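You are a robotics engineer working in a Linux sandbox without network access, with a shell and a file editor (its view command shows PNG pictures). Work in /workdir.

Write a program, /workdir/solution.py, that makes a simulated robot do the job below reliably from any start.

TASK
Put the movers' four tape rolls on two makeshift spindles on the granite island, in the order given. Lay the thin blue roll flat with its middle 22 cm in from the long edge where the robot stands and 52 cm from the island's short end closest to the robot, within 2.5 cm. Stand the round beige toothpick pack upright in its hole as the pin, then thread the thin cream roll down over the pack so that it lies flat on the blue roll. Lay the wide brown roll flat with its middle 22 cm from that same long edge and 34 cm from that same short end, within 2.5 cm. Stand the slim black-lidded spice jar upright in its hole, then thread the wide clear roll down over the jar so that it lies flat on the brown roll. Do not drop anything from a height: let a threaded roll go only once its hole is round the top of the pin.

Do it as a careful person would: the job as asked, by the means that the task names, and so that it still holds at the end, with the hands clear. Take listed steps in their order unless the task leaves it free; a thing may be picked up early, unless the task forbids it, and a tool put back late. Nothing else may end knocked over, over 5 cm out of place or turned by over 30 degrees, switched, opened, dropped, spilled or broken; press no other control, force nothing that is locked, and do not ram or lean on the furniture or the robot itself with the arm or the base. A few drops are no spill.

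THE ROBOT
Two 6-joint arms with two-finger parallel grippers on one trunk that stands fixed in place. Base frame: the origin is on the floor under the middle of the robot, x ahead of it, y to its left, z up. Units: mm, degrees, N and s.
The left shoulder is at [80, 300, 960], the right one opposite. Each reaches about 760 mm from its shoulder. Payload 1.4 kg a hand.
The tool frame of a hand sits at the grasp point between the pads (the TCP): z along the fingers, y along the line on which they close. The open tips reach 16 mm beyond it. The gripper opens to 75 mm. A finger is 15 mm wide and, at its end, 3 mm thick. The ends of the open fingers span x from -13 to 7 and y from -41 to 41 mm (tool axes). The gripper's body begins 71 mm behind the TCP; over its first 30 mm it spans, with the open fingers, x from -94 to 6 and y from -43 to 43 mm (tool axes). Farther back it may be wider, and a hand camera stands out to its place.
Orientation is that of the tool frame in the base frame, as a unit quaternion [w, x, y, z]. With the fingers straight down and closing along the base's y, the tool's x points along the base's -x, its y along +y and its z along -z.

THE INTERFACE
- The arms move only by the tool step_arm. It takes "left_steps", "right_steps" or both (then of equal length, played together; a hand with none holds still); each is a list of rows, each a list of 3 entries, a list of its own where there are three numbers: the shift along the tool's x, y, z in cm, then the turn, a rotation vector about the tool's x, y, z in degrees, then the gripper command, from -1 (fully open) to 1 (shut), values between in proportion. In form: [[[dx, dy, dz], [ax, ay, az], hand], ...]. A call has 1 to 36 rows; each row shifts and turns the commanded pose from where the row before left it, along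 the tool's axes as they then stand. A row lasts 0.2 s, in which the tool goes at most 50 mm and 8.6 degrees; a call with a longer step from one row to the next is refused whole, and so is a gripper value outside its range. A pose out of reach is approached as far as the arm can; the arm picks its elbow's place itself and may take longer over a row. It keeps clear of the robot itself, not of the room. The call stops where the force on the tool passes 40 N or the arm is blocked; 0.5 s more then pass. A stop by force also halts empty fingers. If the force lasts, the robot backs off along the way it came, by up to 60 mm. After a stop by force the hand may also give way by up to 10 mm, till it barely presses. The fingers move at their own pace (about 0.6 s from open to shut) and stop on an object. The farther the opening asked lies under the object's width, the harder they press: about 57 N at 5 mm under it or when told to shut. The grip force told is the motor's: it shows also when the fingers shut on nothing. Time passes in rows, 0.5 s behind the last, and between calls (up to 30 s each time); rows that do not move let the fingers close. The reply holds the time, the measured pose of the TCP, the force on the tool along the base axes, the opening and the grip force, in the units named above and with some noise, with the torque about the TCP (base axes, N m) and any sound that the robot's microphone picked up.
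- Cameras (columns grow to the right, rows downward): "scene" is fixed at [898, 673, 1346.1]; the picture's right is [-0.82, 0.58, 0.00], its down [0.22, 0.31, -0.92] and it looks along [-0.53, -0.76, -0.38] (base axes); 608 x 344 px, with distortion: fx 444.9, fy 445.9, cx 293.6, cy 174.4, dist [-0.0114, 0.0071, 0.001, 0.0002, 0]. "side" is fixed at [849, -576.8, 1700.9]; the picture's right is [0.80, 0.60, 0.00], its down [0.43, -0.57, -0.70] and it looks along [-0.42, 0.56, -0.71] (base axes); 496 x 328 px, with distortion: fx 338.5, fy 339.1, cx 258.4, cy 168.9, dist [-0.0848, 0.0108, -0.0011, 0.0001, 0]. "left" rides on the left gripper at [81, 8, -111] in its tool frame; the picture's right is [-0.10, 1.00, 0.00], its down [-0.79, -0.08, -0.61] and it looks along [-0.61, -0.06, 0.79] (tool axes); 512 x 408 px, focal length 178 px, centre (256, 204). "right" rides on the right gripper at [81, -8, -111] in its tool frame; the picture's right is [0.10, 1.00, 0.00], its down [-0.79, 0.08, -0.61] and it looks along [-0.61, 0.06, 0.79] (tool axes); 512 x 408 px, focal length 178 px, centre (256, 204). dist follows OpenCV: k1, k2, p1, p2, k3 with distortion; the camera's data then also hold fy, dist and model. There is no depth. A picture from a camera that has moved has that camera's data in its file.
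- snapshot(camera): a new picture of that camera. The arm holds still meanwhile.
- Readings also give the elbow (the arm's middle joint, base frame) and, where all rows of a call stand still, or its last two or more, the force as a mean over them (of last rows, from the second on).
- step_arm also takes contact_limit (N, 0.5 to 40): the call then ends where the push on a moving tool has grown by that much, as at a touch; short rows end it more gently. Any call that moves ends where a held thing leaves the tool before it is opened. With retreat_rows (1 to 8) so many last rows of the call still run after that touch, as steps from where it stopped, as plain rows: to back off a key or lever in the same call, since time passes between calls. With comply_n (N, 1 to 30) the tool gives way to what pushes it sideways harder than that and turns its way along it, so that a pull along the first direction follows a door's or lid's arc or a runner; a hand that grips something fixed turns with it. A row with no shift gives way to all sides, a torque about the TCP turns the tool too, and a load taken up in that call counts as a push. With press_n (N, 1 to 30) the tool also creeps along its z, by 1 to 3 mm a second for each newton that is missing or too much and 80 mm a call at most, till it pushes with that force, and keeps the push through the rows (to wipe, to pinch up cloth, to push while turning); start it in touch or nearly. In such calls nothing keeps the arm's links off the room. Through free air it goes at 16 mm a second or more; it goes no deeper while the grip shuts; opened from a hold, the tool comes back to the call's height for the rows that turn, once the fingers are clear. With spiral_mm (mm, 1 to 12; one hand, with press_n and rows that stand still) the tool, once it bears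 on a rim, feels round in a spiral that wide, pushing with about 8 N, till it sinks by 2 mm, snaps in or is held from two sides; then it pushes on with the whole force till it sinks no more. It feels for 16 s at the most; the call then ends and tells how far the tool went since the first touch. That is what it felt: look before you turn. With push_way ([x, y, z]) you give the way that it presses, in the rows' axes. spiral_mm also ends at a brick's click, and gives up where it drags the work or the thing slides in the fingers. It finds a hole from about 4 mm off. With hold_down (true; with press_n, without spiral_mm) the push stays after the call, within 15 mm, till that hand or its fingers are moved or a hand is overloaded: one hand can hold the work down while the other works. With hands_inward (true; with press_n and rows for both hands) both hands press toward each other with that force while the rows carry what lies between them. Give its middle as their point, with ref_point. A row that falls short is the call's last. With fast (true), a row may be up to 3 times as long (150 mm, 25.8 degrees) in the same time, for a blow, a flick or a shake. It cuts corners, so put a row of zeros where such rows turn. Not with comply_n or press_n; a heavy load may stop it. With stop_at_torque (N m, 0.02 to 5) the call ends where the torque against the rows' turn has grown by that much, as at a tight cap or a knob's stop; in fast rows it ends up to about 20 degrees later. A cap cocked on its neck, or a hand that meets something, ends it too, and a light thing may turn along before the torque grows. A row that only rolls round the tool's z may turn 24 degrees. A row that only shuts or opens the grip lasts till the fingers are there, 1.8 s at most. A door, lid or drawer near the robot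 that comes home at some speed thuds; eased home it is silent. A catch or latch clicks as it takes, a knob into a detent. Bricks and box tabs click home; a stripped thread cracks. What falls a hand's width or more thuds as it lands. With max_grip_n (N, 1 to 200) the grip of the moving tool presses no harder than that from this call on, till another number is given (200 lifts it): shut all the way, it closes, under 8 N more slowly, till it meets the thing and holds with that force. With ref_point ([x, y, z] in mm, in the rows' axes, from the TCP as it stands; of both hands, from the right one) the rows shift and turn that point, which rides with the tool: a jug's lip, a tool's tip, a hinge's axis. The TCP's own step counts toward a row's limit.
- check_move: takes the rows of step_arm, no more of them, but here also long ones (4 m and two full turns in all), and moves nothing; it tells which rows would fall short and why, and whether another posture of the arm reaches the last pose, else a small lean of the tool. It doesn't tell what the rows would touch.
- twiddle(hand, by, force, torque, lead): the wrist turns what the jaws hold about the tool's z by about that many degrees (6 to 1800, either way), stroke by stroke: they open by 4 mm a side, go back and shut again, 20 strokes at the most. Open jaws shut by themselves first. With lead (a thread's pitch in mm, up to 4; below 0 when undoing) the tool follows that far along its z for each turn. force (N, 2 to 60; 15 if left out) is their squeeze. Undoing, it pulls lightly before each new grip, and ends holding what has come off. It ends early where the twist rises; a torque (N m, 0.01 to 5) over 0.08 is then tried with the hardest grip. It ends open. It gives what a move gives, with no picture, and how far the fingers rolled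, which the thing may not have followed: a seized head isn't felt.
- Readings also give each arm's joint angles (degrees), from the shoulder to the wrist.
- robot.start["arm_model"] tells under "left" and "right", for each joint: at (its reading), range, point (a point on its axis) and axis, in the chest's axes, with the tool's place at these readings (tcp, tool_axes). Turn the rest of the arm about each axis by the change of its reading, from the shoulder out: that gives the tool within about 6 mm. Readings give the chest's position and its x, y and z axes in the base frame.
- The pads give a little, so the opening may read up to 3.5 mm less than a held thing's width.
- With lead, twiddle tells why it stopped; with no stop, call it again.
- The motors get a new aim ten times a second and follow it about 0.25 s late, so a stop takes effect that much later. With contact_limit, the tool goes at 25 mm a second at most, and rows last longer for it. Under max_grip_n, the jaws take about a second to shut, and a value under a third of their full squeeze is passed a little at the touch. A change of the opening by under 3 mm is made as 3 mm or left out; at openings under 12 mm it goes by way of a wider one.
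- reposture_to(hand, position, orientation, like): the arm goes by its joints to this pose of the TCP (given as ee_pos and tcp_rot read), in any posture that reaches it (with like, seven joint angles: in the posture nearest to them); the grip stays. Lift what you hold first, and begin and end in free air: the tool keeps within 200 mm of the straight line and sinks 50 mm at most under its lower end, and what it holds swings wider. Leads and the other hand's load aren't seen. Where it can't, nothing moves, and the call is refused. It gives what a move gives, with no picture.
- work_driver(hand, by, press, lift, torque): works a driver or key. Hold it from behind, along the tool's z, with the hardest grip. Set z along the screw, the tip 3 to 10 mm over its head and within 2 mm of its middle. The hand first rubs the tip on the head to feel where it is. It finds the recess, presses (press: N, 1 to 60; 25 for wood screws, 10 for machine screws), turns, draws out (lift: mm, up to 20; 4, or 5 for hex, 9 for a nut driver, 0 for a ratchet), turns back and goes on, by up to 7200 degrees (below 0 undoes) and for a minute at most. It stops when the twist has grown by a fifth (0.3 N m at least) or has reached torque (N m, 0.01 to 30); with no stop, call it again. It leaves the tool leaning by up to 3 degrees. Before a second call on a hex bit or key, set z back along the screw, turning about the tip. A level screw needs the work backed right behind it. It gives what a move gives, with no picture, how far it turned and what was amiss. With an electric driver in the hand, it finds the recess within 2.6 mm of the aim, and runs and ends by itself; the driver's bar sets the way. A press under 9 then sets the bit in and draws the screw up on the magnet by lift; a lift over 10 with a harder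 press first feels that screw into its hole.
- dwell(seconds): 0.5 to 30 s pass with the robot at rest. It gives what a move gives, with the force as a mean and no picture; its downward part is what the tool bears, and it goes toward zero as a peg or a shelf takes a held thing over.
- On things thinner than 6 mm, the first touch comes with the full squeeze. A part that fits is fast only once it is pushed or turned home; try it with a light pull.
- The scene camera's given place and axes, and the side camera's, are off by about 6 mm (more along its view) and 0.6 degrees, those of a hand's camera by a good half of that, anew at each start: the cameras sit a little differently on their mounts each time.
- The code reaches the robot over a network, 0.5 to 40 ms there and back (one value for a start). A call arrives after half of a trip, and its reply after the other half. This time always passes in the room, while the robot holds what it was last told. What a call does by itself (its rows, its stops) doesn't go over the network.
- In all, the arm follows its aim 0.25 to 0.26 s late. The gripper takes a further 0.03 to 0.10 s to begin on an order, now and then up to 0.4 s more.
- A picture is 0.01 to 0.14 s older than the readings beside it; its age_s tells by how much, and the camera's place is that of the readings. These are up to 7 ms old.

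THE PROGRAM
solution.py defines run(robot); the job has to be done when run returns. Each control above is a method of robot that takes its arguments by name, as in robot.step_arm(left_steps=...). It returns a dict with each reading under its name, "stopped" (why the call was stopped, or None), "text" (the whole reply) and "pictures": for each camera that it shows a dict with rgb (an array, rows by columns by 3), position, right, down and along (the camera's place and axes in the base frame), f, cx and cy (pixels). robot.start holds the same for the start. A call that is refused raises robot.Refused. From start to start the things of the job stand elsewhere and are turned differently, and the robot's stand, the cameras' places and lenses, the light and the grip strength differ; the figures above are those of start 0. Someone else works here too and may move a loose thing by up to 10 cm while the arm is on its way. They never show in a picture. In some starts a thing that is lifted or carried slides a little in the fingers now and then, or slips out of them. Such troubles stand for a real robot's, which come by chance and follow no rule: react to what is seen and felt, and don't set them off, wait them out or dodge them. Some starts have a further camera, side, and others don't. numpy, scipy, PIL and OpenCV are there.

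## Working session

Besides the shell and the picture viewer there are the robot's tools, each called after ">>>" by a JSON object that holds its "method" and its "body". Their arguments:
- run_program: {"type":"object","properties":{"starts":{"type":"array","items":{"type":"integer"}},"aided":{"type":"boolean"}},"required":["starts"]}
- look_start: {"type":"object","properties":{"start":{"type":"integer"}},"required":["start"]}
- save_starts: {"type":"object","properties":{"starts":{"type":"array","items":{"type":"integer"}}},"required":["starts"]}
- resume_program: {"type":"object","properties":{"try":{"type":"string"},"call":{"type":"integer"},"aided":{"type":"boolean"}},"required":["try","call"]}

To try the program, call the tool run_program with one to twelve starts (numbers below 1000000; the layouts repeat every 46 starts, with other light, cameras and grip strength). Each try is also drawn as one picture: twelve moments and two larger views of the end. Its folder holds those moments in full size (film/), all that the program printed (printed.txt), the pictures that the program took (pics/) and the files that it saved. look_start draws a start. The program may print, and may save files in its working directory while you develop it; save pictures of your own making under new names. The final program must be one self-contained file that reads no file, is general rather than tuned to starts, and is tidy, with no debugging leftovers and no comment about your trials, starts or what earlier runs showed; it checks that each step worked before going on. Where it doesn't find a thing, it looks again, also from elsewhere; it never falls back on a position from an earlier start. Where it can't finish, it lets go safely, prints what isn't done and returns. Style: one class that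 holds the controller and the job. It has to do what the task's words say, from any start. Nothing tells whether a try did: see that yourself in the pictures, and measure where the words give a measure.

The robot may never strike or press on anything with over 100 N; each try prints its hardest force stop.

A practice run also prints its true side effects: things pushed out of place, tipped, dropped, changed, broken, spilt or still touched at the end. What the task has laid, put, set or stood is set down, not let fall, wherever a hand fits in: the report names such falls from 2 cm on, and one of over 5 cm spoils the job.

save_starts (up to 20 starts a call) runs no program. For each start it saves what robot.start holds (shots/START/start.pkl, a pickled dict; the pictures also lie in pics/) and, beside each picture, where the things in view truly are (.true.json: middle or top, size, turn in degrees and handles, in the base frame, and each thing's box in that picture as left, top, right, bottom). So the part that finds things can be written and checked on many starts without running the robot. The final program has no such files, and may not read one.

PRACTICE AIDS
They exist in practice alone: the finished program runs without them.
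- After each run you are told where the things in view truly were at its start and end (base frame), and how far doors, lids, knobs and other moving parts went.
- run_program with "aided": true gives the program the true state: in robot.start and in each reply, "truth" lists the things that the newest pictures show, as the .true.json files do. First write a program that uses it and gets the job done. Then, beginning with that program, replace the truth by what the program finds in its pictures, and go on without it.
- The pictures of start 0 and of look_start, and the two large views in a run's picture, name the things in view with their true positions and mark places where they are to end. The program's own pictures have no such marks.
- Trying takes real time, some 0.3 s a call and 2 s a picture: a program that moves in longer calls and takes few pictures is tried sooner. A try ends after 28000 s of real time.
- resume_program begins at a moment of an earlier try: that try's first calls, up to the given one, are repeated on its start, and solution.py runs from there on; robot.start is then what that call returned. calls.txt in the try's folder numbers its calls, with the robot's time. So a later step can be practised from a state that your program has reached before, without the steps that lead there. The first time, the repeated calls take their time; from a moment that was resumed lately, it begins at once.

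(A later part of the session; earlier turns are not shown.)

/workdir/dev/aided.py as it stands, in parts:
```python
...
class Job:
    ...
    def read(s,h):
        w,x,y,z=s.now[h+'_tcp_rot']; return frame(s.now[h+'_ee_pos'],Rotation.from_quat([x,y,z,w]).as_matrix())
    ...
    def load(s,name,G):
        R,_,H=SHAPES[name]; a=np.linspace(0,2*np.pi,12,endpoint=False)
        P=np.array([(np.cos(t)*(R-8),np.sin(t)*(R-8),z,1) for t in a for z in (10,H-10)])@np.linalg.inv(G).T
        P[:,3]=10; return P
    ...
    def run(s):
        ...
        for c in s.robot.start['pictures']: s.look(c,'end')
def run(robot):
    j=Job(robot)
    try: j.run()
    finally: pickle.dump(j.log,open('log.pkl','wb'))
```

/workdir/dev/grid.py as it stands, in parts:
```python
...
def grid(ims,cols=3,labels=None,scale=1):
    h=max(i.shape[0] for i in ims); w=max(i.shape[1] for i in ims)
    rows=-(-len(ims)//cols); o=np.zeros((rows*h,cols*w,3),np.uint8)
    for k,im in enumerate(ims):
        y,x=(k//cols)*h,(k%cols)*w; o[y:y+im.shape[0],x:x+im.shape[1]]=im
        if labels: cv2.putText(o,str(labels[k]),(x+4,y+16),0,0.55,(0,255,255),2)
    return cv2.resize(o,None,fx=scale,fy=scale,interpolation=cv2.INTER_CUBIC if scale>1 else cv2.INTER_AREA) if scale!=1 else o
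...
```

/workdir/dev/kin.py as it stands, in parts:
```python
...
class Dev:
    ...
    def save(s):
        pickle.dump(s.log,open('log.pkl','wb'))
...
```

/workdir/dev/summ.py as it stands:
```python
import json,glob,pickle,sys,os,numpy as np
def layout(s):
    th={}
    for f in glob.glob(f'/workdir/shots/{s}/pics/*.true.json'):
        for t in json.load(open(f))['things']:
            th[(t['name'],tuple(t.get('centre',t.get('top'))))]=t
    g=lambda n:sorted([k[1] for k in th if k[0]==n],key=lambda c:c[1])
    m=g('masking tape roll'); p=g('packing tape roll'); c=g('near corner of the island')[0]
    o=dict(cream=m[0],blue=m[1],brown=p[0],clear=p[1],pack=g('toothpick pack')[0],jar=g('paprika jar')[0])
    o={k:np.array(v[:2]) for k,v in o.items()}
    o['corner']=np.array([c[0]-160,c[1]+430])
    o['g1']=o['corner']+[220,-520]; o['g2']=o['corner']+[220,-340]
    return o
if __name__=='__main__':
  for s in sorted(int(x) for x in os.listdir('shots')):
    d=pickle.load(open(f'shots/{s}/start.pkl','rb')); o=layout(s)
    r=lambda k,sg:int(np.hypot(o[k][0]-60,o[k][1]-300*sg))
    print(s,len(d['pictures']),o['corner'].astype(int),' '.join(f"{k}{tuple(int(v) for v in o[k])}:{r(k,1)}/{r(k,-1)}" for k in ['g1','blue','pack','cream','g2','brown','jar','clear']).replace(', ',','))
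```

View /workdir/view/a.png

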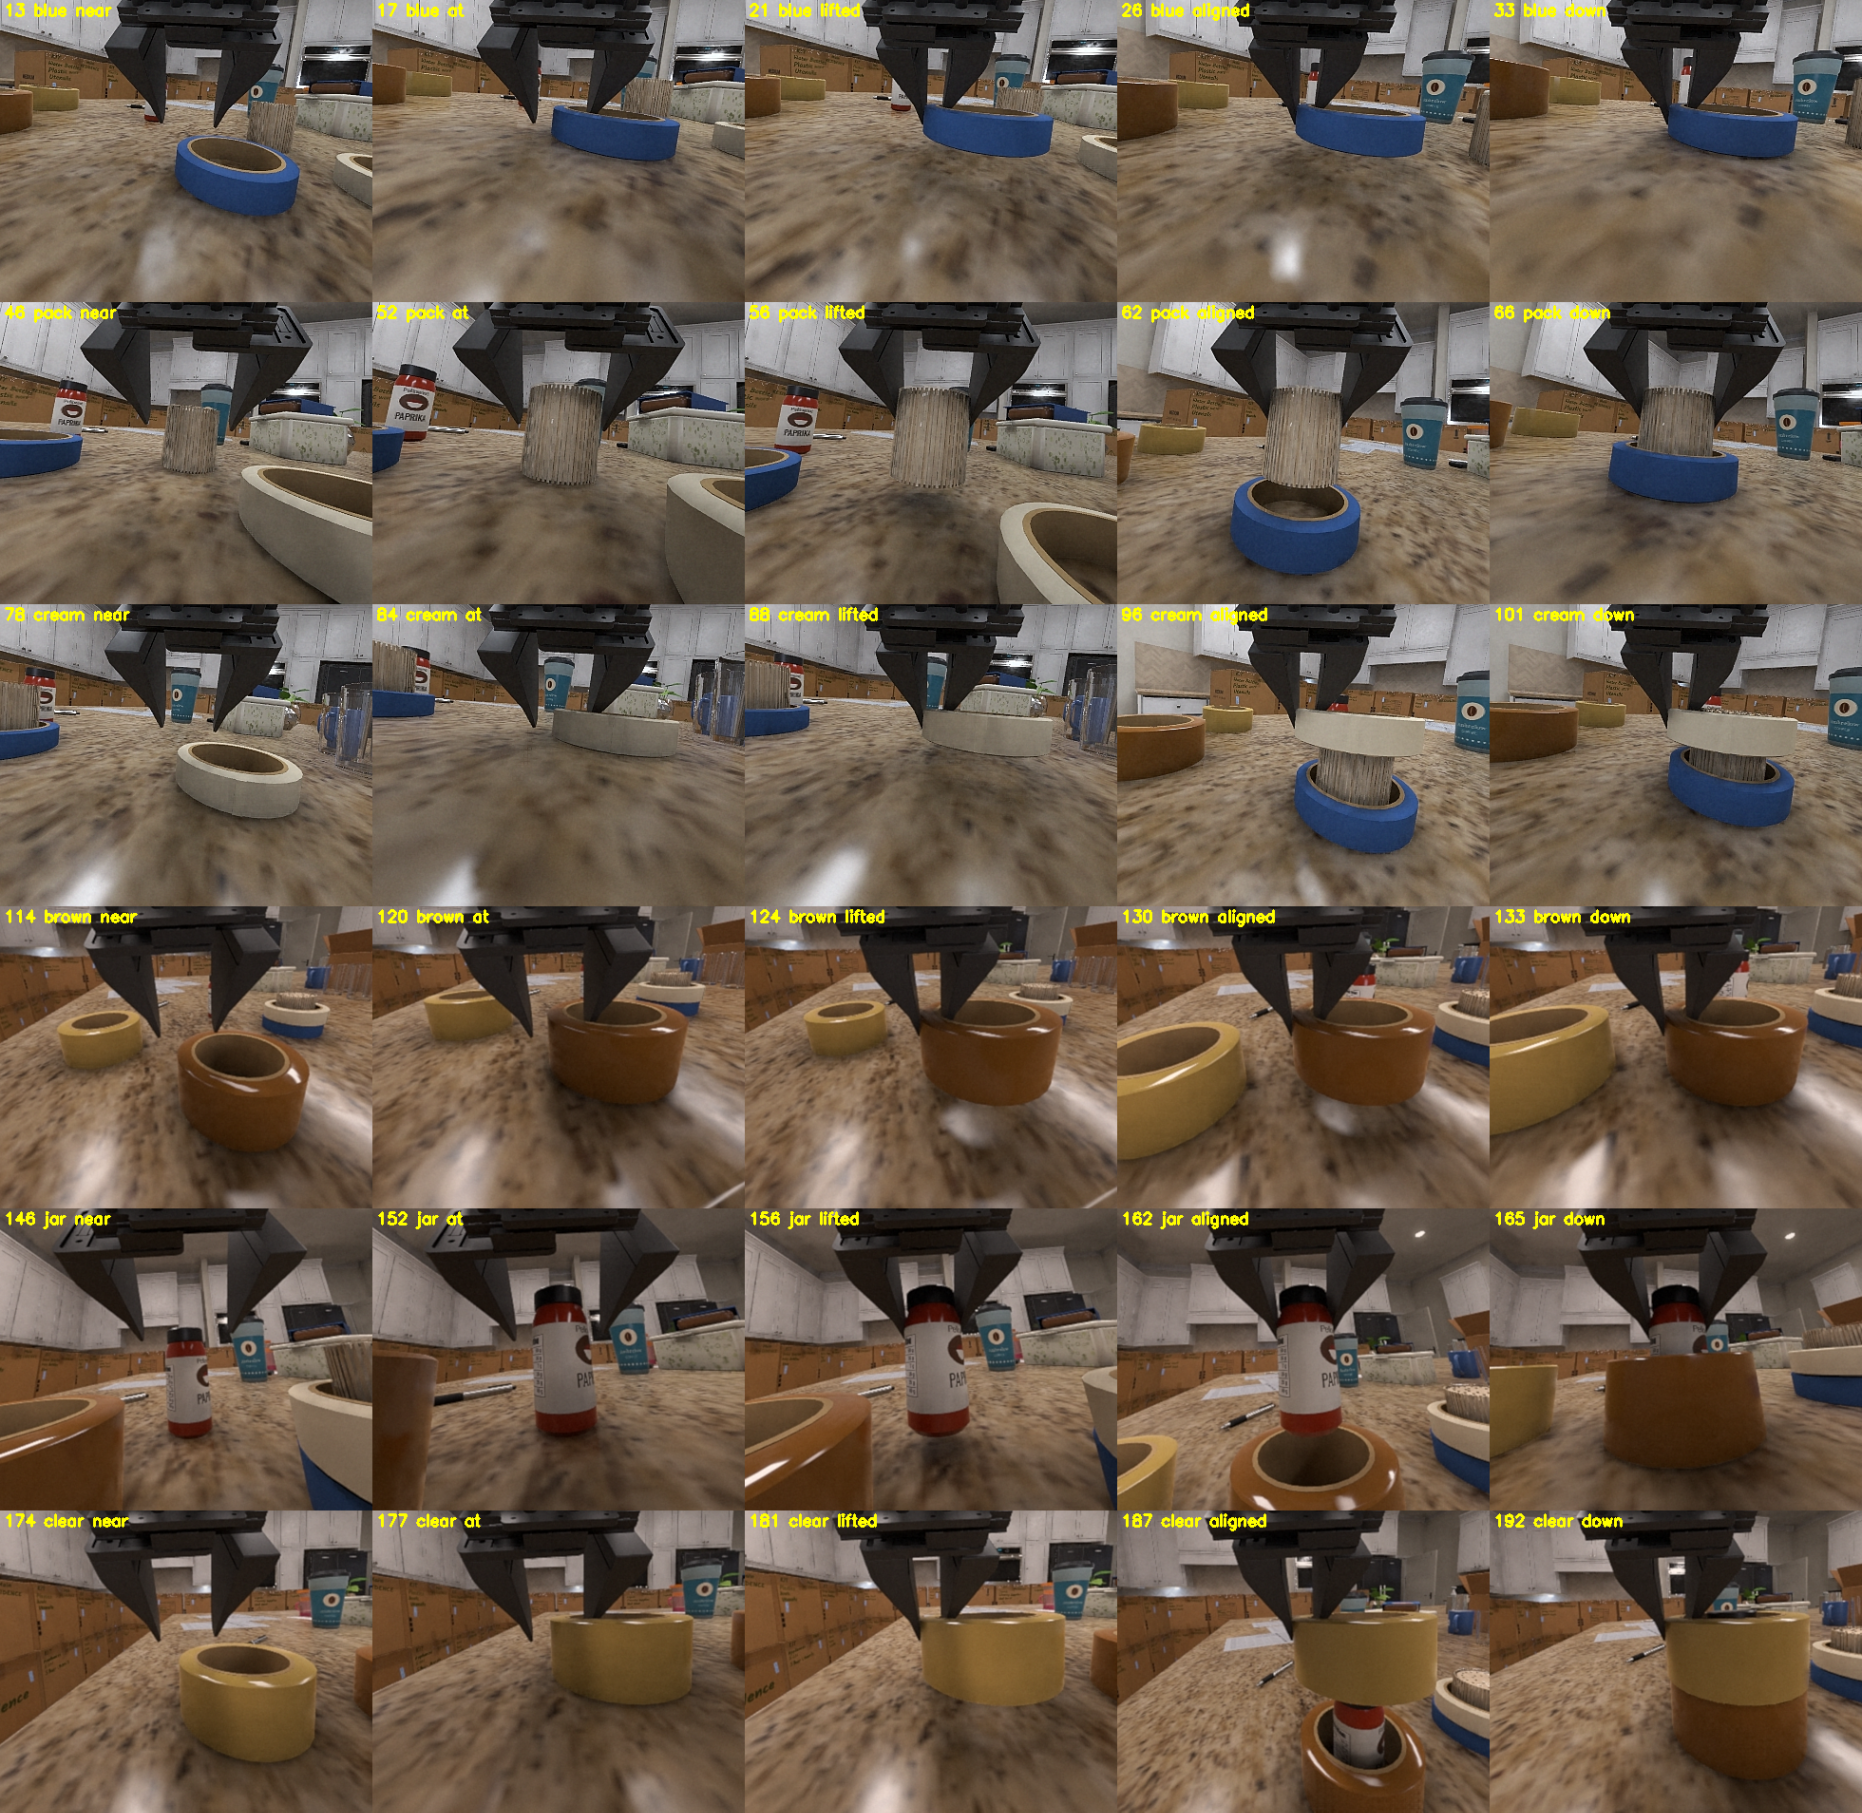

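```bash
cd /workdir; python3 - <<'E'
s=open('dev/aided.py').read()
s=s.replace("def run(robot):\n    j=Job(robot)","def run(robot):\n    import sys; sys.stdout=open('notes.txt','w',buffering=1)\n    j=Job(robot)")
open('dev/aided.py','w').write(s)
E
cp dev/aided.py solution.py; df -h /workdir | tail -1; du -sh runs/006_start0
```

```text
/dev/vda        252G  1.7G   80G   3% /
77M	runs/006_start0
```

>>> {"method": "run_program", "body": {"starts": [3,6,8,12,16,21,27,33], "aided": true}}

```text
start 3: the program ran to its end; ended at 166 s after 206 calls; force stops 0; side effects: none; picture: runs/007_start3/film.png
truly, at the start (base frame, mm): masking tape roll middle [409.0, -261.0, 926.0], turned -2.0 degrees; near corner of the island top [490.0, -150.0, 914.0], turned -90.0 degrees; toothpick pack middle [650.0, -244.0, 947.0], turned -90.0 degrees; masking tape roll middle [448.0, -385.0, 926.0], turned 78.0 degrees; packing tape roll middle [516.0, 31.0, 938.0], turned -117.0 degrees; paprika jar middle [685.0, 56.0, 964.0], turned -96.0 degrees; packing tape roll middle [570.0, 186.0, 938.0], turned -90.0 degrees
truly, at the end (base frame, mm): masking tape roll middle [544.0, -264.0, 926.0], turned -18.0 degrees; near corner of the island top [490.0, -150.0, 914.0], turned -90.0 degrees; toothpick pack middle [542.0, -267.0, 947.0], turned -88.0 degrees; masking tape roll middle [543.0, -263.0, 950.0], turned 110.0 degrees; packing tape roll middle [548.0, -62.0, 938.0], turned -129.0 degrees; paprika jar middle [547.0, -62.0, 964.0], turned -121.0 degrees; packing tape roll middle [543.0, -61.0, 986.0], turned -110.0 degrees; drinking glass middle [670.0, -650.0, 969.0], turned -90.0 degrees
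truly, parts that move: cutlery top drawer slides from 0 (shut) to 430 (open) mm: 0 at the start, 0 to 0 on the way, 0 at the end; cutlery second drawer slides from 0 (shut) to 430 (open) mm: 0 at the start, 0 to 0 on the way, 0 at the end

start 6: the program ran to its end; ended at 165 s after 198 calls; force stops 0; side effects: none; picture: runs/007_start6/film.png
truly, at the start (base frame, mm): masking tape roll middle [455.0, -253.0, 926.0], turned 48.0 degrees; near corner of the island top [540.0, 0.0, 914.0], turned -90.0 degrees; toothpick pack middle [700.0, -217.0, 947.0], turned -90.0 degrees; masking tape roll middle [620.0, -327.0, 926.0], turned -90.0 degrees; packing tape roll middle [473.0, 95.0, 938.0], turned -73.0 degrees; paprika jar middle [726.0, 96.0, 964.0], turned 65.0 degrees; packing tape roll middle [632.0, 286.0, 938.0], turned 136.0 degrees; cutlery top drawer middle [599.0, 90.0, 769.0], slid to 0.0 (shut 0.0, open 430.0); toddler drawer middle [597.0, -610.0, 768.0], slid to 0.0 (shut 0.0, open 430.0)
truly, at the end (base frame, mm): masking tape roll middle [599.0, -89.0, 926.0], turned 57.0 degrees; near corner of the island top [540.0, 0.0, 914.0], turned -90.0 degrees; toothpick pack middle [600.0, -93.0, 947.0], turned -77.0 degrees; masking tape roll middle [598.0, -89.0, 950.0], turned -68.0 degrees; packing tape roll middle [597.0, 89.0, 938.0], turned -58.0 degrees; paprika jar middle [594.0, 90.0, 964.0], turned 80.0 degrees; packing tape roll middle [594.0, 92.0, 986.0], turned 120.0 degrees; drinking glass middle [720.0, -500.0, 969.0], turned -90.0 degrees
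truly, parts that move: cutlery top drawer slides from 0 (shut) to 430 (open) mm: 0 at the start, 0 to 0 on the way, 0 at the end; toddler drawer slides from 0 (shut) to 430 (open) mm: 0 at the start, 0 to 0 on the way, 0 at the end; cutlery second drawer slides from 0 (shut) to 430 (open) mm: 0 at the start, 0 to 0 on the way, 0 at the end; wipes tub lid turns from 0 (shut) to 110 (open) degrees: -0 at the start, -0 to -0 on the way, -0 at the end

start 8: the program ran to its end; ended at 142 s after 178 calls; force stops 0; side effects: none; picture: runs/007_start8/film.png
truly, at the start (base frame, mm): masking tape roll middle [430.0, -129.0, 926.0], turned -10.0 degrees; near corner of the island top [490.0, 50.0, 914.0], turned -90.0 degrees; toothpick pack middle [650.0, -81.0, 947.0], turned -90.0 degrees; masking tape roll middle [591.0, -245.0, 926.0], turned -3.0 degrees; packing tape roll middle [456.0, 210.0, 938.0], turned 118.0 degrees; paprika jar middle [703.0, 364.0, 964.0], turned 41.0 degrees; packing tape roll middle [570.0, 349.0, 938.0], turned -90.0 degrees; cutlery top drawer middle [549.0, 140.0, 769.0], slid to 0.0 (shut 0.0, open 430.0); toddler drawer middle [547.0, -560.0, 768.0], slid to 0.0 (shut 0.0, open 430.0); drinking glass middle [670.0, -450.0, 969.0], turned -90.0 degrees
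truly, at the end (base frame, mm): masking tape roll middle [549.0, -39.0, 926.0], turned -8.0 degrees; near corner of the island top [490.0, 50.0, 914.0], turned -90.0 degrees; toothpick pack middle [551.0, -41.0, 947.0], turned -82.0 degrees; masking tape roll middle [548.0, -37.0, 950.0], turned 27.0 degrees; packing tape roll middle [548.0, 140.0, 938.0], turned 125.0 degrees; paprika jar middle [547.0, 139.0, 964.0], turned 16.0 degrees; packing tape roll middle [545.0, 136.0, 986.0], turned -119.0 degrees; drinking glass middle [670.0, -450.0, 969.0], turned -90.0 degrees; drinking glass middle [680.0, -550.0, 969.0], turned -90.0 degrees; toddler drawer middle [547.0, -560.0, 768.0], slid to 0.0 (shut 0.0, open 430.0)
truly, parts that move: cutlery top drawer slides from 0 (shut) to 430 (open) mm: 0 at the start, 0 to 0 on the way, 0 at the end; toddler drawer slides from 0 (shut) to 430 (open) mm: 0 at the start, 0 to 0 on the way, 0 at the end; cutlery second drawer slides from 0 (shut) to 430 (open) mm: 0 at the start, 0 to 0 on the way, 0 at the end; wipes tub lid turns from 0 (shut) to 110 (open) degrees: -0 at the start, -0 to -0 on the way, -0 at the end

start 12: the program ran to its end; ended at 153 s after 187 calls; force stops 0; side effects: none; picture: runs/007_start12/film.png
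truly, at the start (base frame, mm): masking tape roll middle [425.0, -220.0, 926.0], turned 2.0 degrees; near corner of the island top [540.0, -100.0, 914.0], turned -90.0 degrees; toothpick pack middle [700.0, -195.0, 947.0], turned -90.0 degrees; masking tape roll middle [588.0, -403.0, 926.0], turned 23.0 degrees; packing tape roll middle [469.0, 183.0, 938.0], turned -91.0 degrees; paprika jar middle [731.0, 68.0, 964.0], turned -178.0 degrees; packing tape roll middle [620.0, 235.0, 938.0], turned -90.0 degrees; cutlery top drawer middle [599.0, -10.0, 769.0], slid to 0.0 (shut 0.0, open 430.0)
truly, at the end (base frame, mm): masking tape roll middle [584.0, -189.0, 926.0], turned -4.0 degrees; near corner of the island top [540.0, -100.0, 914.0], turned -90.0 degrees; toothpick pack middle [609.0, -194.0, 971.0], turned -101.0 degrees; masking tape roll middle [607.0, -197.0, 950.0], turned 42.0 degrees; packing tape roll middle [597.0, -10.0, 938.0], turned -99.0 degrees; paprika jar middle [592.0, -7.0, 964.0], turned 171.0 degrees; packing tape roll middle [590.0, -3.0, 986.0], turned -100.0 degrees
truly, parts that move: cutlery top drawer slides from 0 (shut) to 430 (open) mm: 0 at the start, 0 to 0 on the way, 0 at the end; cutlery second drawer slides from 0 (shut) to 430 (open) mm: 0 at the start, 0 to 0 on the way, 0 at the end; toddler drawer slides from 0 (shut) to 430 (open) mm: 0 at the start, 0 to 0 on the way, 0 at the end

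start 16: the program ran to its end; ended at 166 s after 208 calls; force stops 0; side effects: none; picture: runs/007_start16/film.png
truly, at the start (base frame, mm): masking tape roll middle [493.0, -284.0, 926.0], turned 5.0 degrees; near corner of the island top [490.0, -150.0, 914.0], turned -90.0 degrees; toothpick pack middle [650.0, -281.0, 947.0], turned -90.0 degrees; masking tape roll middle [593.0, -446.0, 926.0], turned 19.0 degrees; packing tape roll middle [503.0, -8.0, 938.0], turned 38.0 degrees; paprika jar middle [758.0, 85.0, 964.0], turned -11.0 degrees; packing tape roll middle [570.0, 149.0, 938.0], turned -90.0 degrees
truly, at the end (base frame, mm): masking tape roll middle [550.0, -240.0, 926.0], turned 12.0 degrees; near corner of the island top [490.0, -150.0, 914.0], turned -90.0 degrees; toothpick pack middle [552.0, -242.0, 947.0], turned -87.0 degrees; masking tape roll middle [550.0, -238.0, 950.0], turned 30.0 degrees; packing tape roll middle [548.0, -63.0, 938.0], turned 33.0 degrees; paprika jar middle [544.0, -61.0, 964.0], turned -50.0 degrees; packing tape roll middle [543.0, -62.0, 986.0], turned -111.0 degrees; drinking glass middle [670.0, -650.0, 969.0], turned -90.0 degrees
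truly, parts that move: cutlery top drawer slides from 0 (shut) to 430 (open) mm: 0 at the start, 0 to 0 on the way, 0 at the end; cutlery second drawer slides from 0 (shut) to 430 (open) mm: 0 at the start, 0 to 0 on the way, 0 at the end; wipes tub lid turns from 0 (shut) to 110 (open) degrees: -0 at the start, -0 to -0 on the way, -0 at the end; toddler drawer slides from 0 (shut) to 430 (open) mm: 0 at the start, 0 to 0 on the way, 0 at the end

start 21: the program ran to its end; ended at 165 s after 204 calls; force stops 0; side effects: masking tape doesn't lie flat; picture: runs/007_start21/film.png
truly, at the start (base frame, mm): masking tape roll middle [450.0, -141.0, 926.0], turned -90.0 degrees; near corner of the island top [490.0, 150.0, 914.0], turned -90.0 degrees; toothpick pack middle [650.0, -71.0, 947.0], turned -90.0 degrees; masking tape roll middle [570.0, -181.0, 926.0], turned -90.0 degrees; packing tape roll middle [436.0, 190.0, 938.0], turned 71.0 degrees; paprika jar middle [670.0, 328.0, 964.0], turned 114.0 degrees; packing tape roll middle [589.0, 457.0, 938.0], turned 69.0 degrees; cutlery top drawer middle [549.0, 240.0, 769.0], slid to 0.0 (shut 0.0, open 430.0); toddler drawer middle [547.0, -460.0, 768.0], slid to 0.0 (shut 0.0, open 430.0); permanent marker middle [628.0, -642.0, 923.0], turned -177.0 degrees
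truly, at the end (base frame, mm): masking tape roll middle [552.0, 58.0, 926.0], turned -73.0 degrees; near corner of the island top [490.0, 150.0, 914.0], turned -90.0 degrees; toothpick pack middle [534.0, -24.0, 947.0], turned -89.0 degrees; masking tape roll middle [536.0, -24.0, 940.0], turned -65.0 degrees; packing tape roll middle [548.0, 241.0, 938.0], turned 79.0 degrees; paprika jar middle [548.0, 240.0, 964.0], turned 104.0 degrees; packing tape roll middle [546.0, 242.0, 986.0], turned 39.0 degrees; drinking glass middle [670.0, -350.0, 969.0], turned -90.0 degrees; drinking glass middle [680.0, -450.0, 969.0], turned -90.0 degrees; toddler drawer middle [547.0, -460.0, 768.0], slid to 0.0 (shut 0.0, open 430.0); cutlery top drawer middle [549.0, 240.0, 769.0], slid to 0.0 (shut 0.0, open 430.0); permanent marker middle [628.0, -642.0, 923.0], turned -177.0 degrees
truly, parts that move: cutlery top drawer slides from 0 (shut) to 430 (open) mm: 0 at the start, 0 to 0 on the way, 0 at the end; toddler drawer slides from 0 (shut) to 430 (open) mm: 0 at the start, 0 to 0 on the way, 0 at the end; wipes tub lid turns from 0 (shut) to 110 (open) degrees: -0 at the start, -0 to -0 on the way, -0 at the end

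start 27: the program ran to its end; ended at 163 s after 205 calls; force stops 0; side effects: none; picture: runs/007_start27/film.png
truly, at the start (base frame, mm): masking tape roll middle [487.0, -96.0, 926.0], turned 8.0 degrees; near corner of the island top [540.0, 50.0, 914.0], turned -90.0 degrees; toothpick pack middle [700.0, -60.0, 947.0], turned -90.0 degrees; masking tape roll middle [608.0, -256.0, 926.0], turned 154.0 degrees; packing tape roll middle [474.0, 244.0, 938.0], turned -98.0 degrees; paprika jar middle [730.0, 257.0, 964.0], turned -116.0 degrees; packing tape roll middle [620.0, 370.0, 938.0], turned -90.0 degrees; cutlery top drawer middle [599.0, 140.0, 769.0], slid to 0.0 (shut 0.0, open 430.0); toddler drawer middle [597.0, -560.0, 768.0], slid to 0.0 (shut 0.0, open 430.0); drinking glass middle [720.0, -450.0, 969.0], turned -90.0 degrees
truly, at the end (base frame, mm): masking tape roll middle [598.0, -35.0, 926.0], turned 8.0 degrees; near corner of the island top [540.0, 50.0, 914.0], turned -90.0 degrees; toothpick pack middle [598.0, -32.0, 947.0], turned -87.0 degrees; masking tape roll middle [601.0, -37.0, 950.0], turned 172.0 degrees; packing tape roll middle [604.0, 140.0, 938.0], turned -99.0 degrees; paprika jar middle [601.0, 142.0, 964.0], turned -128.0 degrees; packing tape roll middle [603.0, 143.0, 986.0], turned -107.0 degrees; drinking glass middle [720.0, -450.0, 969.0], turned -90.0 degrees; toddler drawer middle [597.0, -560.0, 768.0], slid to 0.0 (shut 0.0, open 430.0); drinking glass middle [730.0, -550.0, 969.0], turned -90.0 degrees
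truly, parts that move: cutlery top drawer slides from 0 (shut) to 430 (open) mm: 0 at the start, 0 to 0 on the way, 0 at the end; toddler drawer slides from 0 (shut) to 430 (open) mm: 0 at the start, 0 to 0 on the way, 0 at the end; cutlery second drawer slides from 0 (shut) to 430 (open) mm: 0 at the start, 0 to 0 on the way, 0 at the end

start 33: the program ran to its end; ended at 158 s after 193 calls; force stops 0; side effects: none; picture: runs/007_start33/film.png
truly, at the start (base frame, mm): masking tape roll middle [505.0, -97.0, 926.0], turned 77.0 degrees; near corner of the island top [540.0, 50.0, 914.0], turned -90.0 degrees; toothpick pack middle [737.0, -110.0, 947.0], turned -90.0 degrees; masking tape roll middle [657.0, -220.0, 926.0], turned -90.0 degrees; packing tape roll middle [540.0, 168.0, 938.0], turned -85.0 degrees; paprika jar middle [732.0, 76.0, 964.0], turned 106.0 degrees; packing tape roll middle [621.0, 352.0, 938.0], turned -78.0 degrees; cutlery top drawer middle [599.0, 140.0, 769.0], slid to 0.0 (shut 0.0, open 430.0); toddler drawer middle [597.0, -560.0, 768.0], slid to 0.0 (shut 0.0, open 430.0); drinking glass middle [720.0, -450.0, 969.0], turned -90.0 degrees
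truly, at the end (base frame, mm): masking tape roll middle [599.0, -41.0, 926.0], turned 88.0 degrees; near corner of the island top [540.0, 50.0, 914.0], turned -90.0 degrees; toothpick pack middle [598.0, -40.0, 947.0], turned -78.0 degrees; masking tape roll middle [600.0, -45.0, 950.0], turned -69.0 degrees; packing tape roll middle [599.0, 140.0, 938.0], turned -94.0 degrees; paprika jar middle [594.0, 142.0, 964.0], turned 78.0 degrees; packing tape roll middle [595.0, 145.0, 986.0], turned -92.0 degrees; drinking glass middle [720.0, -450.0, 969.0], turned -90.0 degrees; toddler drawer middle [597.0, -560.0, 768.0], slid to 0.0 (shut 0.0, open 430.0); drinking glass middle [730.0, -550.0, 969.0], turned -90.0 degrees
truly, parts that move: cutlery top drawer slides from 0 (shut) to 430 (open) mm: 0 at the start, 0 to 0 on the way, 0 at the end; toddler drawer slides from 0 (shut) to 430 (open) mm: 0 at the start, 0 to 0 on the way, 0 at the end; wipes tub lid turns from 0 (shut) to 110 (open) degrees: -0 at the start, -0 to -0 on the way, -0 at the end
```

```bash
cd /workdir; cat > dev/track.py <<'E'
import sys,pickle,numpy as np
log=pickle.load(open(f'/workdir/runs/{sys.argv[1]}/log.pkl','rb')); lo,hi=int(sys.argv[2]),int(sys.argv[3])
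prev={}
for i,d in enumerate(log):
    if not d['pictures']: continue
    out=[]
    for t in d['truth']:
        if any(k in t['name'] for k in ('tape','pack','jar')):
            key=(t['name'],tuple(t['centre']),t['tilt'])
            if key not in prev: out.append(f"{t['name'][:7]}{[int(x) for x in t['centre']]}t{t['tilt']}")
            prev[key]=1
    h=list(d['pictures'])[0]
    if lo<=i<=hi and h in('left','right'): print(i,d['clock'],d['tag'],np.round(d[h+'_ee_pos']).astype(int),d[h+'_grip_width'],' '.join(out))
E
python3 dev/track.py 007_start3 0 70; echo; python3 dev/track.py 007_start12 0 70;echo; python3 dev/track.py 007_start21 30 70; grep -h -A1 -B1 -E "STOP|tight" runs/007*/notes.txt | cut -c1-200
```

```text
4 4.0 survey [ 328 -402 1076] 75.0 
5 4.0 survey [ 328  398 1076] 75.0 
8 6.9 blue far [ 354 -225 1017] 46.1 
12 9.5 blue near [ 405 -218  974] 46.1 masking[504, -269, 926]t0
15 12.8 blue at [ 496 -227  953] 45.9 masking[543, -273, 926]t0
17 14.4 blue shut [ 504 -231  953] 0.0 masking[546, -264, 926]t0
19 15.6 blue lifted [ 499 -229  966] 0.0 
21 17.8 blue over [ 498 -205  995] 0.0 
26 21.1 blue aligned [ 502 -181 1015] 0.0 
30 23.1 blue down [ 505 -156 1016] 0.0 
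32 25.0 blue open [ 505 -156 1016] 14.0 
35 27.1 blue done [ 457 -161 1051] 14.0 
37 29.6 pack far [ 536 -255 1033] 75.0 
43 33.9 pack near [ 594 -250  975] 75.0 
46 36.2 pack at [ 650 -244  966] 75.0 
48 38.3 pack shut [ 651 -244  966] 58.9 toothpi[650, -243, 947]t0
50 39.7 pack lifted [ 623 -246  990] 58.9 masking[545, -264, 926]t0 toothpi[622, -245, 971]t1
52 41.9 pack over [ 539 -266 1003] 58.9 toothpi[537, -265, 984]t2
56 44.2 pack aligned [ 544 -266 1004] 58.9 toothpi[543, -264, 986]t1
61 47.0 pack down [ 544 -266  965] 58.9 masking[544, -264, 926]t0 toothpi[543, -265, 947]t0
63 49.0 pack open [ 544 -266  966] 72.9 
66 51.7 pack done [ 468 -275 1024] 72.9 
68 54.6 cream far [ 401 -330 1016] 44.9 

6 7.0 survey [ 328 -399 1076] 75.0 
7 7.0 survey [ 328  401 1077] 75.0 
10 10.1 blue far [ 364 -189 1017] 46.0 
13 12.0 blue near [ 413 -180  973] 46.0 
16 13.8 blue at [ 414 -179  939] 46.0 
18 15.8 blue shut [ 414 -179  939] 13.9 masking[425, -218, 926]t0
20 16.9 blue lifted [ 410 -180  960] 13.9 masking[421, -219, 947]t2
22 19.8 blue over [ 586 -150  968] 13.9 masking[596, -189, 954]t1
25 21.2 blue aligned [ 588 -152  960] 13.9 masking[599, -191, 946]t1
28 22.3 blue down [ 588 -151  940] 13.9 masking[599, -190, 927]t1
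30 24.1 blue open [ 588 -150  940] 27.7 masking[600, -191, 926]t0
33 26.5 blue done [ 543 -162  997] 27.7 
35 29.8 pack far [ 606 -249 1030] 75.0 
38 31.9 pack near [ 654 -222  982] 75.0 
41 34.1 pack at [ 700 -195  967] 75.0 
43 36.1 pack shut [ 701 -195  968] 58.7 toothpi[701, -196, 947]t0
45 37.5 pack lifted [ 678 -208  987] 58.7 masking[599, -191, 926]t0 toothpi[677, -207, 966]t1
47 39.7 pack over [ 597 -192 1008] 58.7 masking[584, -189, 926]t0 toothpi[595, -193, 988]t1
51 41.9 pack aligned [ 601 -190 1007] 58.7 toothpi[600, -191, 988]t0
54 43.2 pack down [ 608 -189  990] 58.7 toothpi[608, -190, 971]t4
56 44.8 pack open [ 603 -190  981] 72.8 toothpi[611, -189, 971]t0
59 47.5 pack done [ 520 -208 1027] 72.8 
61 50.4 cream far [ 542 -350 1016] 44.8 
67 54.5 cream near [ 592 -360  967] 44.8 
69 55.8 cream at [ 591 -361  936] 44.8 

30 25.1 blue aligned [526  23 953] 15.7 masking[551, 61, 946]t8
35 27.7 blue down [527  20 941] 15.7 masking[553, 60, 933]t8
37 29.2 blue open [527  22 940] 29.7 masking[552, 57, 926]t0
40 31.5 blue done [473  47 979] 29.7 masking[552, 58, 926]t0
43 38.9 pack far [ 542 -114 1035] 74.9 
49 43.1 pack near [604 -89 982] 74.9 toothpi[562, -52, 948]t2
51 44.6 pack at [576 -53 982] 74.9 toothpi[537, -20, 947]t0
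53 48.6 pack shut [566 -52 972] 0.0 toothpi[537, -21, 947]t0
55 49.9 pack lifted [538 -64 998] 0.0 
57 52.1 pack over [ 564   14 1052] 0.0 
59 53.2 pack aligned [ 564   33 1042] 0.0 
62 53.9 pack down [ 568   36 1064] 0.0 
64 55.5 pack open [ 566   36 1047] 14.0 
67 58.1 pack done [ 503   -9 1104] 14.0 
69 61.5 cream far [ 504 -148  998] 45.8 
  tight route 76.34203233951524
blue namespace(cost=np.float64(15.576204142617879), hand='left', side=-1, tilt=41, pick=np.float64(-48.50465298617793), put=np.float64(-26.090805842279522), ends=[[3.7, -48.5, 21.0, 15.4], [3.7, -26.1
--
  in hand [55.6 40.2 64.5] expected [54.9 39.4 23.8] tilt 0 w 0.0
  STOP None ['row 3 (row 3: the arm is stretched; short by 11.0 mm and 0.0 degrees)']
  settle pack over 0 [16.9 61.  47.5] cmd [-16.9 -61.  -47.5] F [1.1, -0.8, -0.6] w 0.0
  over [-15. -79.   0.] 0
  STOP None ['row 1 (row 1: the arm is stretched; short by 9.0 mm and 0.0 degrees)']
  settle pack aligned 0 [  7.9  72.4 -20.2] cmd [ -7.9 -72.4  20.2] F [-2.7, -2.1, 0.0] w 0.0
--
  open [ -4. -24.   0.] 0
  STOP None ['row 2 (row 2: joint 4 at its end (1 is at the shoulder); short by 5.0 mm and 0.0 degrees)']
  done [ -4. -24.   0.] 0
```

```bash
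cd /workdir/dev; cat > data.py <<'E'
import pickle,glob,numpy as np,os
from summ import layout
SH={'blue':(50,38,24),'cream':(50,38,24),'brown':(54,38,48),'clear':(54,38,48),'pack':(30,0,66),'jar':(22,0,100)}
NAMES={'masking tape roll':['cream','blue'],'packing tape roll':['brown','clear'],'toothpick pack':['pack'],'paprika jar':['jar']}
def build():
    out=[]
    for s in range(34):
        d=pickle.load(open(f'/workdir/shots/{s}/start.pkl','rb')); o=layout(s)
        for c,p in d['pictures'].items():
            out.append(dict(run=f's{s}',start=s,i=0,tag='start',cam=c,pic=p,where={k:np.append(o[k],914.) for k in SH},tilt={k:0 for k in SH},corner=o['corner'],held=None,state={k:v for k,v in d.items() if k!='pictures'}))
    for f in sorted(glob.glob('/workdir/runs/00[67]_*/log.pkl')):
        log=pickle.load(open(f,'rb')); run=f.split('/')[-2]; s=int(run.split('start')[1]); o=layout(s)
        for i,d in enumerate(log[1:],1):
            if not d['pictures']: continue
            w=log[i+1]['where'] if i+1<len(log) else d['where']
            tl={k:0 for k in SH}
            for t in d['truth']:
                for k in NAMES.get(t['name'],[]):
                    if np.allclose(w[k]+[0,0,SH[k][2]/2],t['centre']): tl[k]=t['tilt']
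            for c,p in d['pictures'].items():
                held=[v[0] for h,v in d['held'].items() if v]
                out.append(dict(run=run,start=s,i=i,tag=d['tag'],cam=c,pic=p,where=w,tilt=tl,corner=o['corner'],held=held[0] if held else None,state={k:v for k,v in d.items() if k not in('pictures',)}))
    os.makedirs('/workdir/ds',exist_ok=True)
    for k,e in enumerate(out):
        np.save(f'/workdir/ds/{k}.npy',e['pic']['rgb']); e['pic']={a:b for a,b in e['pic'].items() if a!='rgb'}; e['k']=k
    pickle.dump(out,open('/workdir/ds/index.pkl','wb')); print(len(out))
def load(): return pickle.load(open('/workdir/ds/index.pkl','rb'))
def pic(e): return {**e['pic'],'rgb':np.load(f"/workdir/ds/{e['k']}.npy")}
if __name__=='__main__': build()
E
python3 data.py; cat > t3.py <<'E'
from data import *; from grid import grid; import cv2
D=load(); ims=[];lab=[]
def proj(p,X):
    Y=(X-p['position'])@np.array([p['right'],p['down'],p['along']]).T
    return Y[:,:2]/Y[:,2:]*p['f']+[p['cx'],p['cy']],Y[:,2]
sel=[e for e in D if e['tag'] in('blue near','clear near') and e['cam'] in('left','right')][:20]
for e in sel:
    p=pic(e); im=p['rgb'][:,:,::-1].copy(); a=np.linspace(0,6.283,60)
    for n,c in e['where'].items():
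        R,h,H=SH[n]
        for r,z in((R,0),(R,H),(h,H)):
            uv,zz=proj(p,c+np.c_[r*np.cos(a),r*np.sin(a),z+0*a])
            for q,d in zip(uv,zz):
                if d>10 and abs(q).max()<2000: cv2.circle(im,tuple(np.round(q).astype(int)),0,(0,255,0),-1)
    ims.append(im[::-1,::-1][150:390,90:450].copy()); lab.append(e['run'][4:]+' '+e['tag'])
cv2.imwrite('../view/a.png',grid(ims,5,lab,1))
E
python3 t3.py
```

```text
876
```

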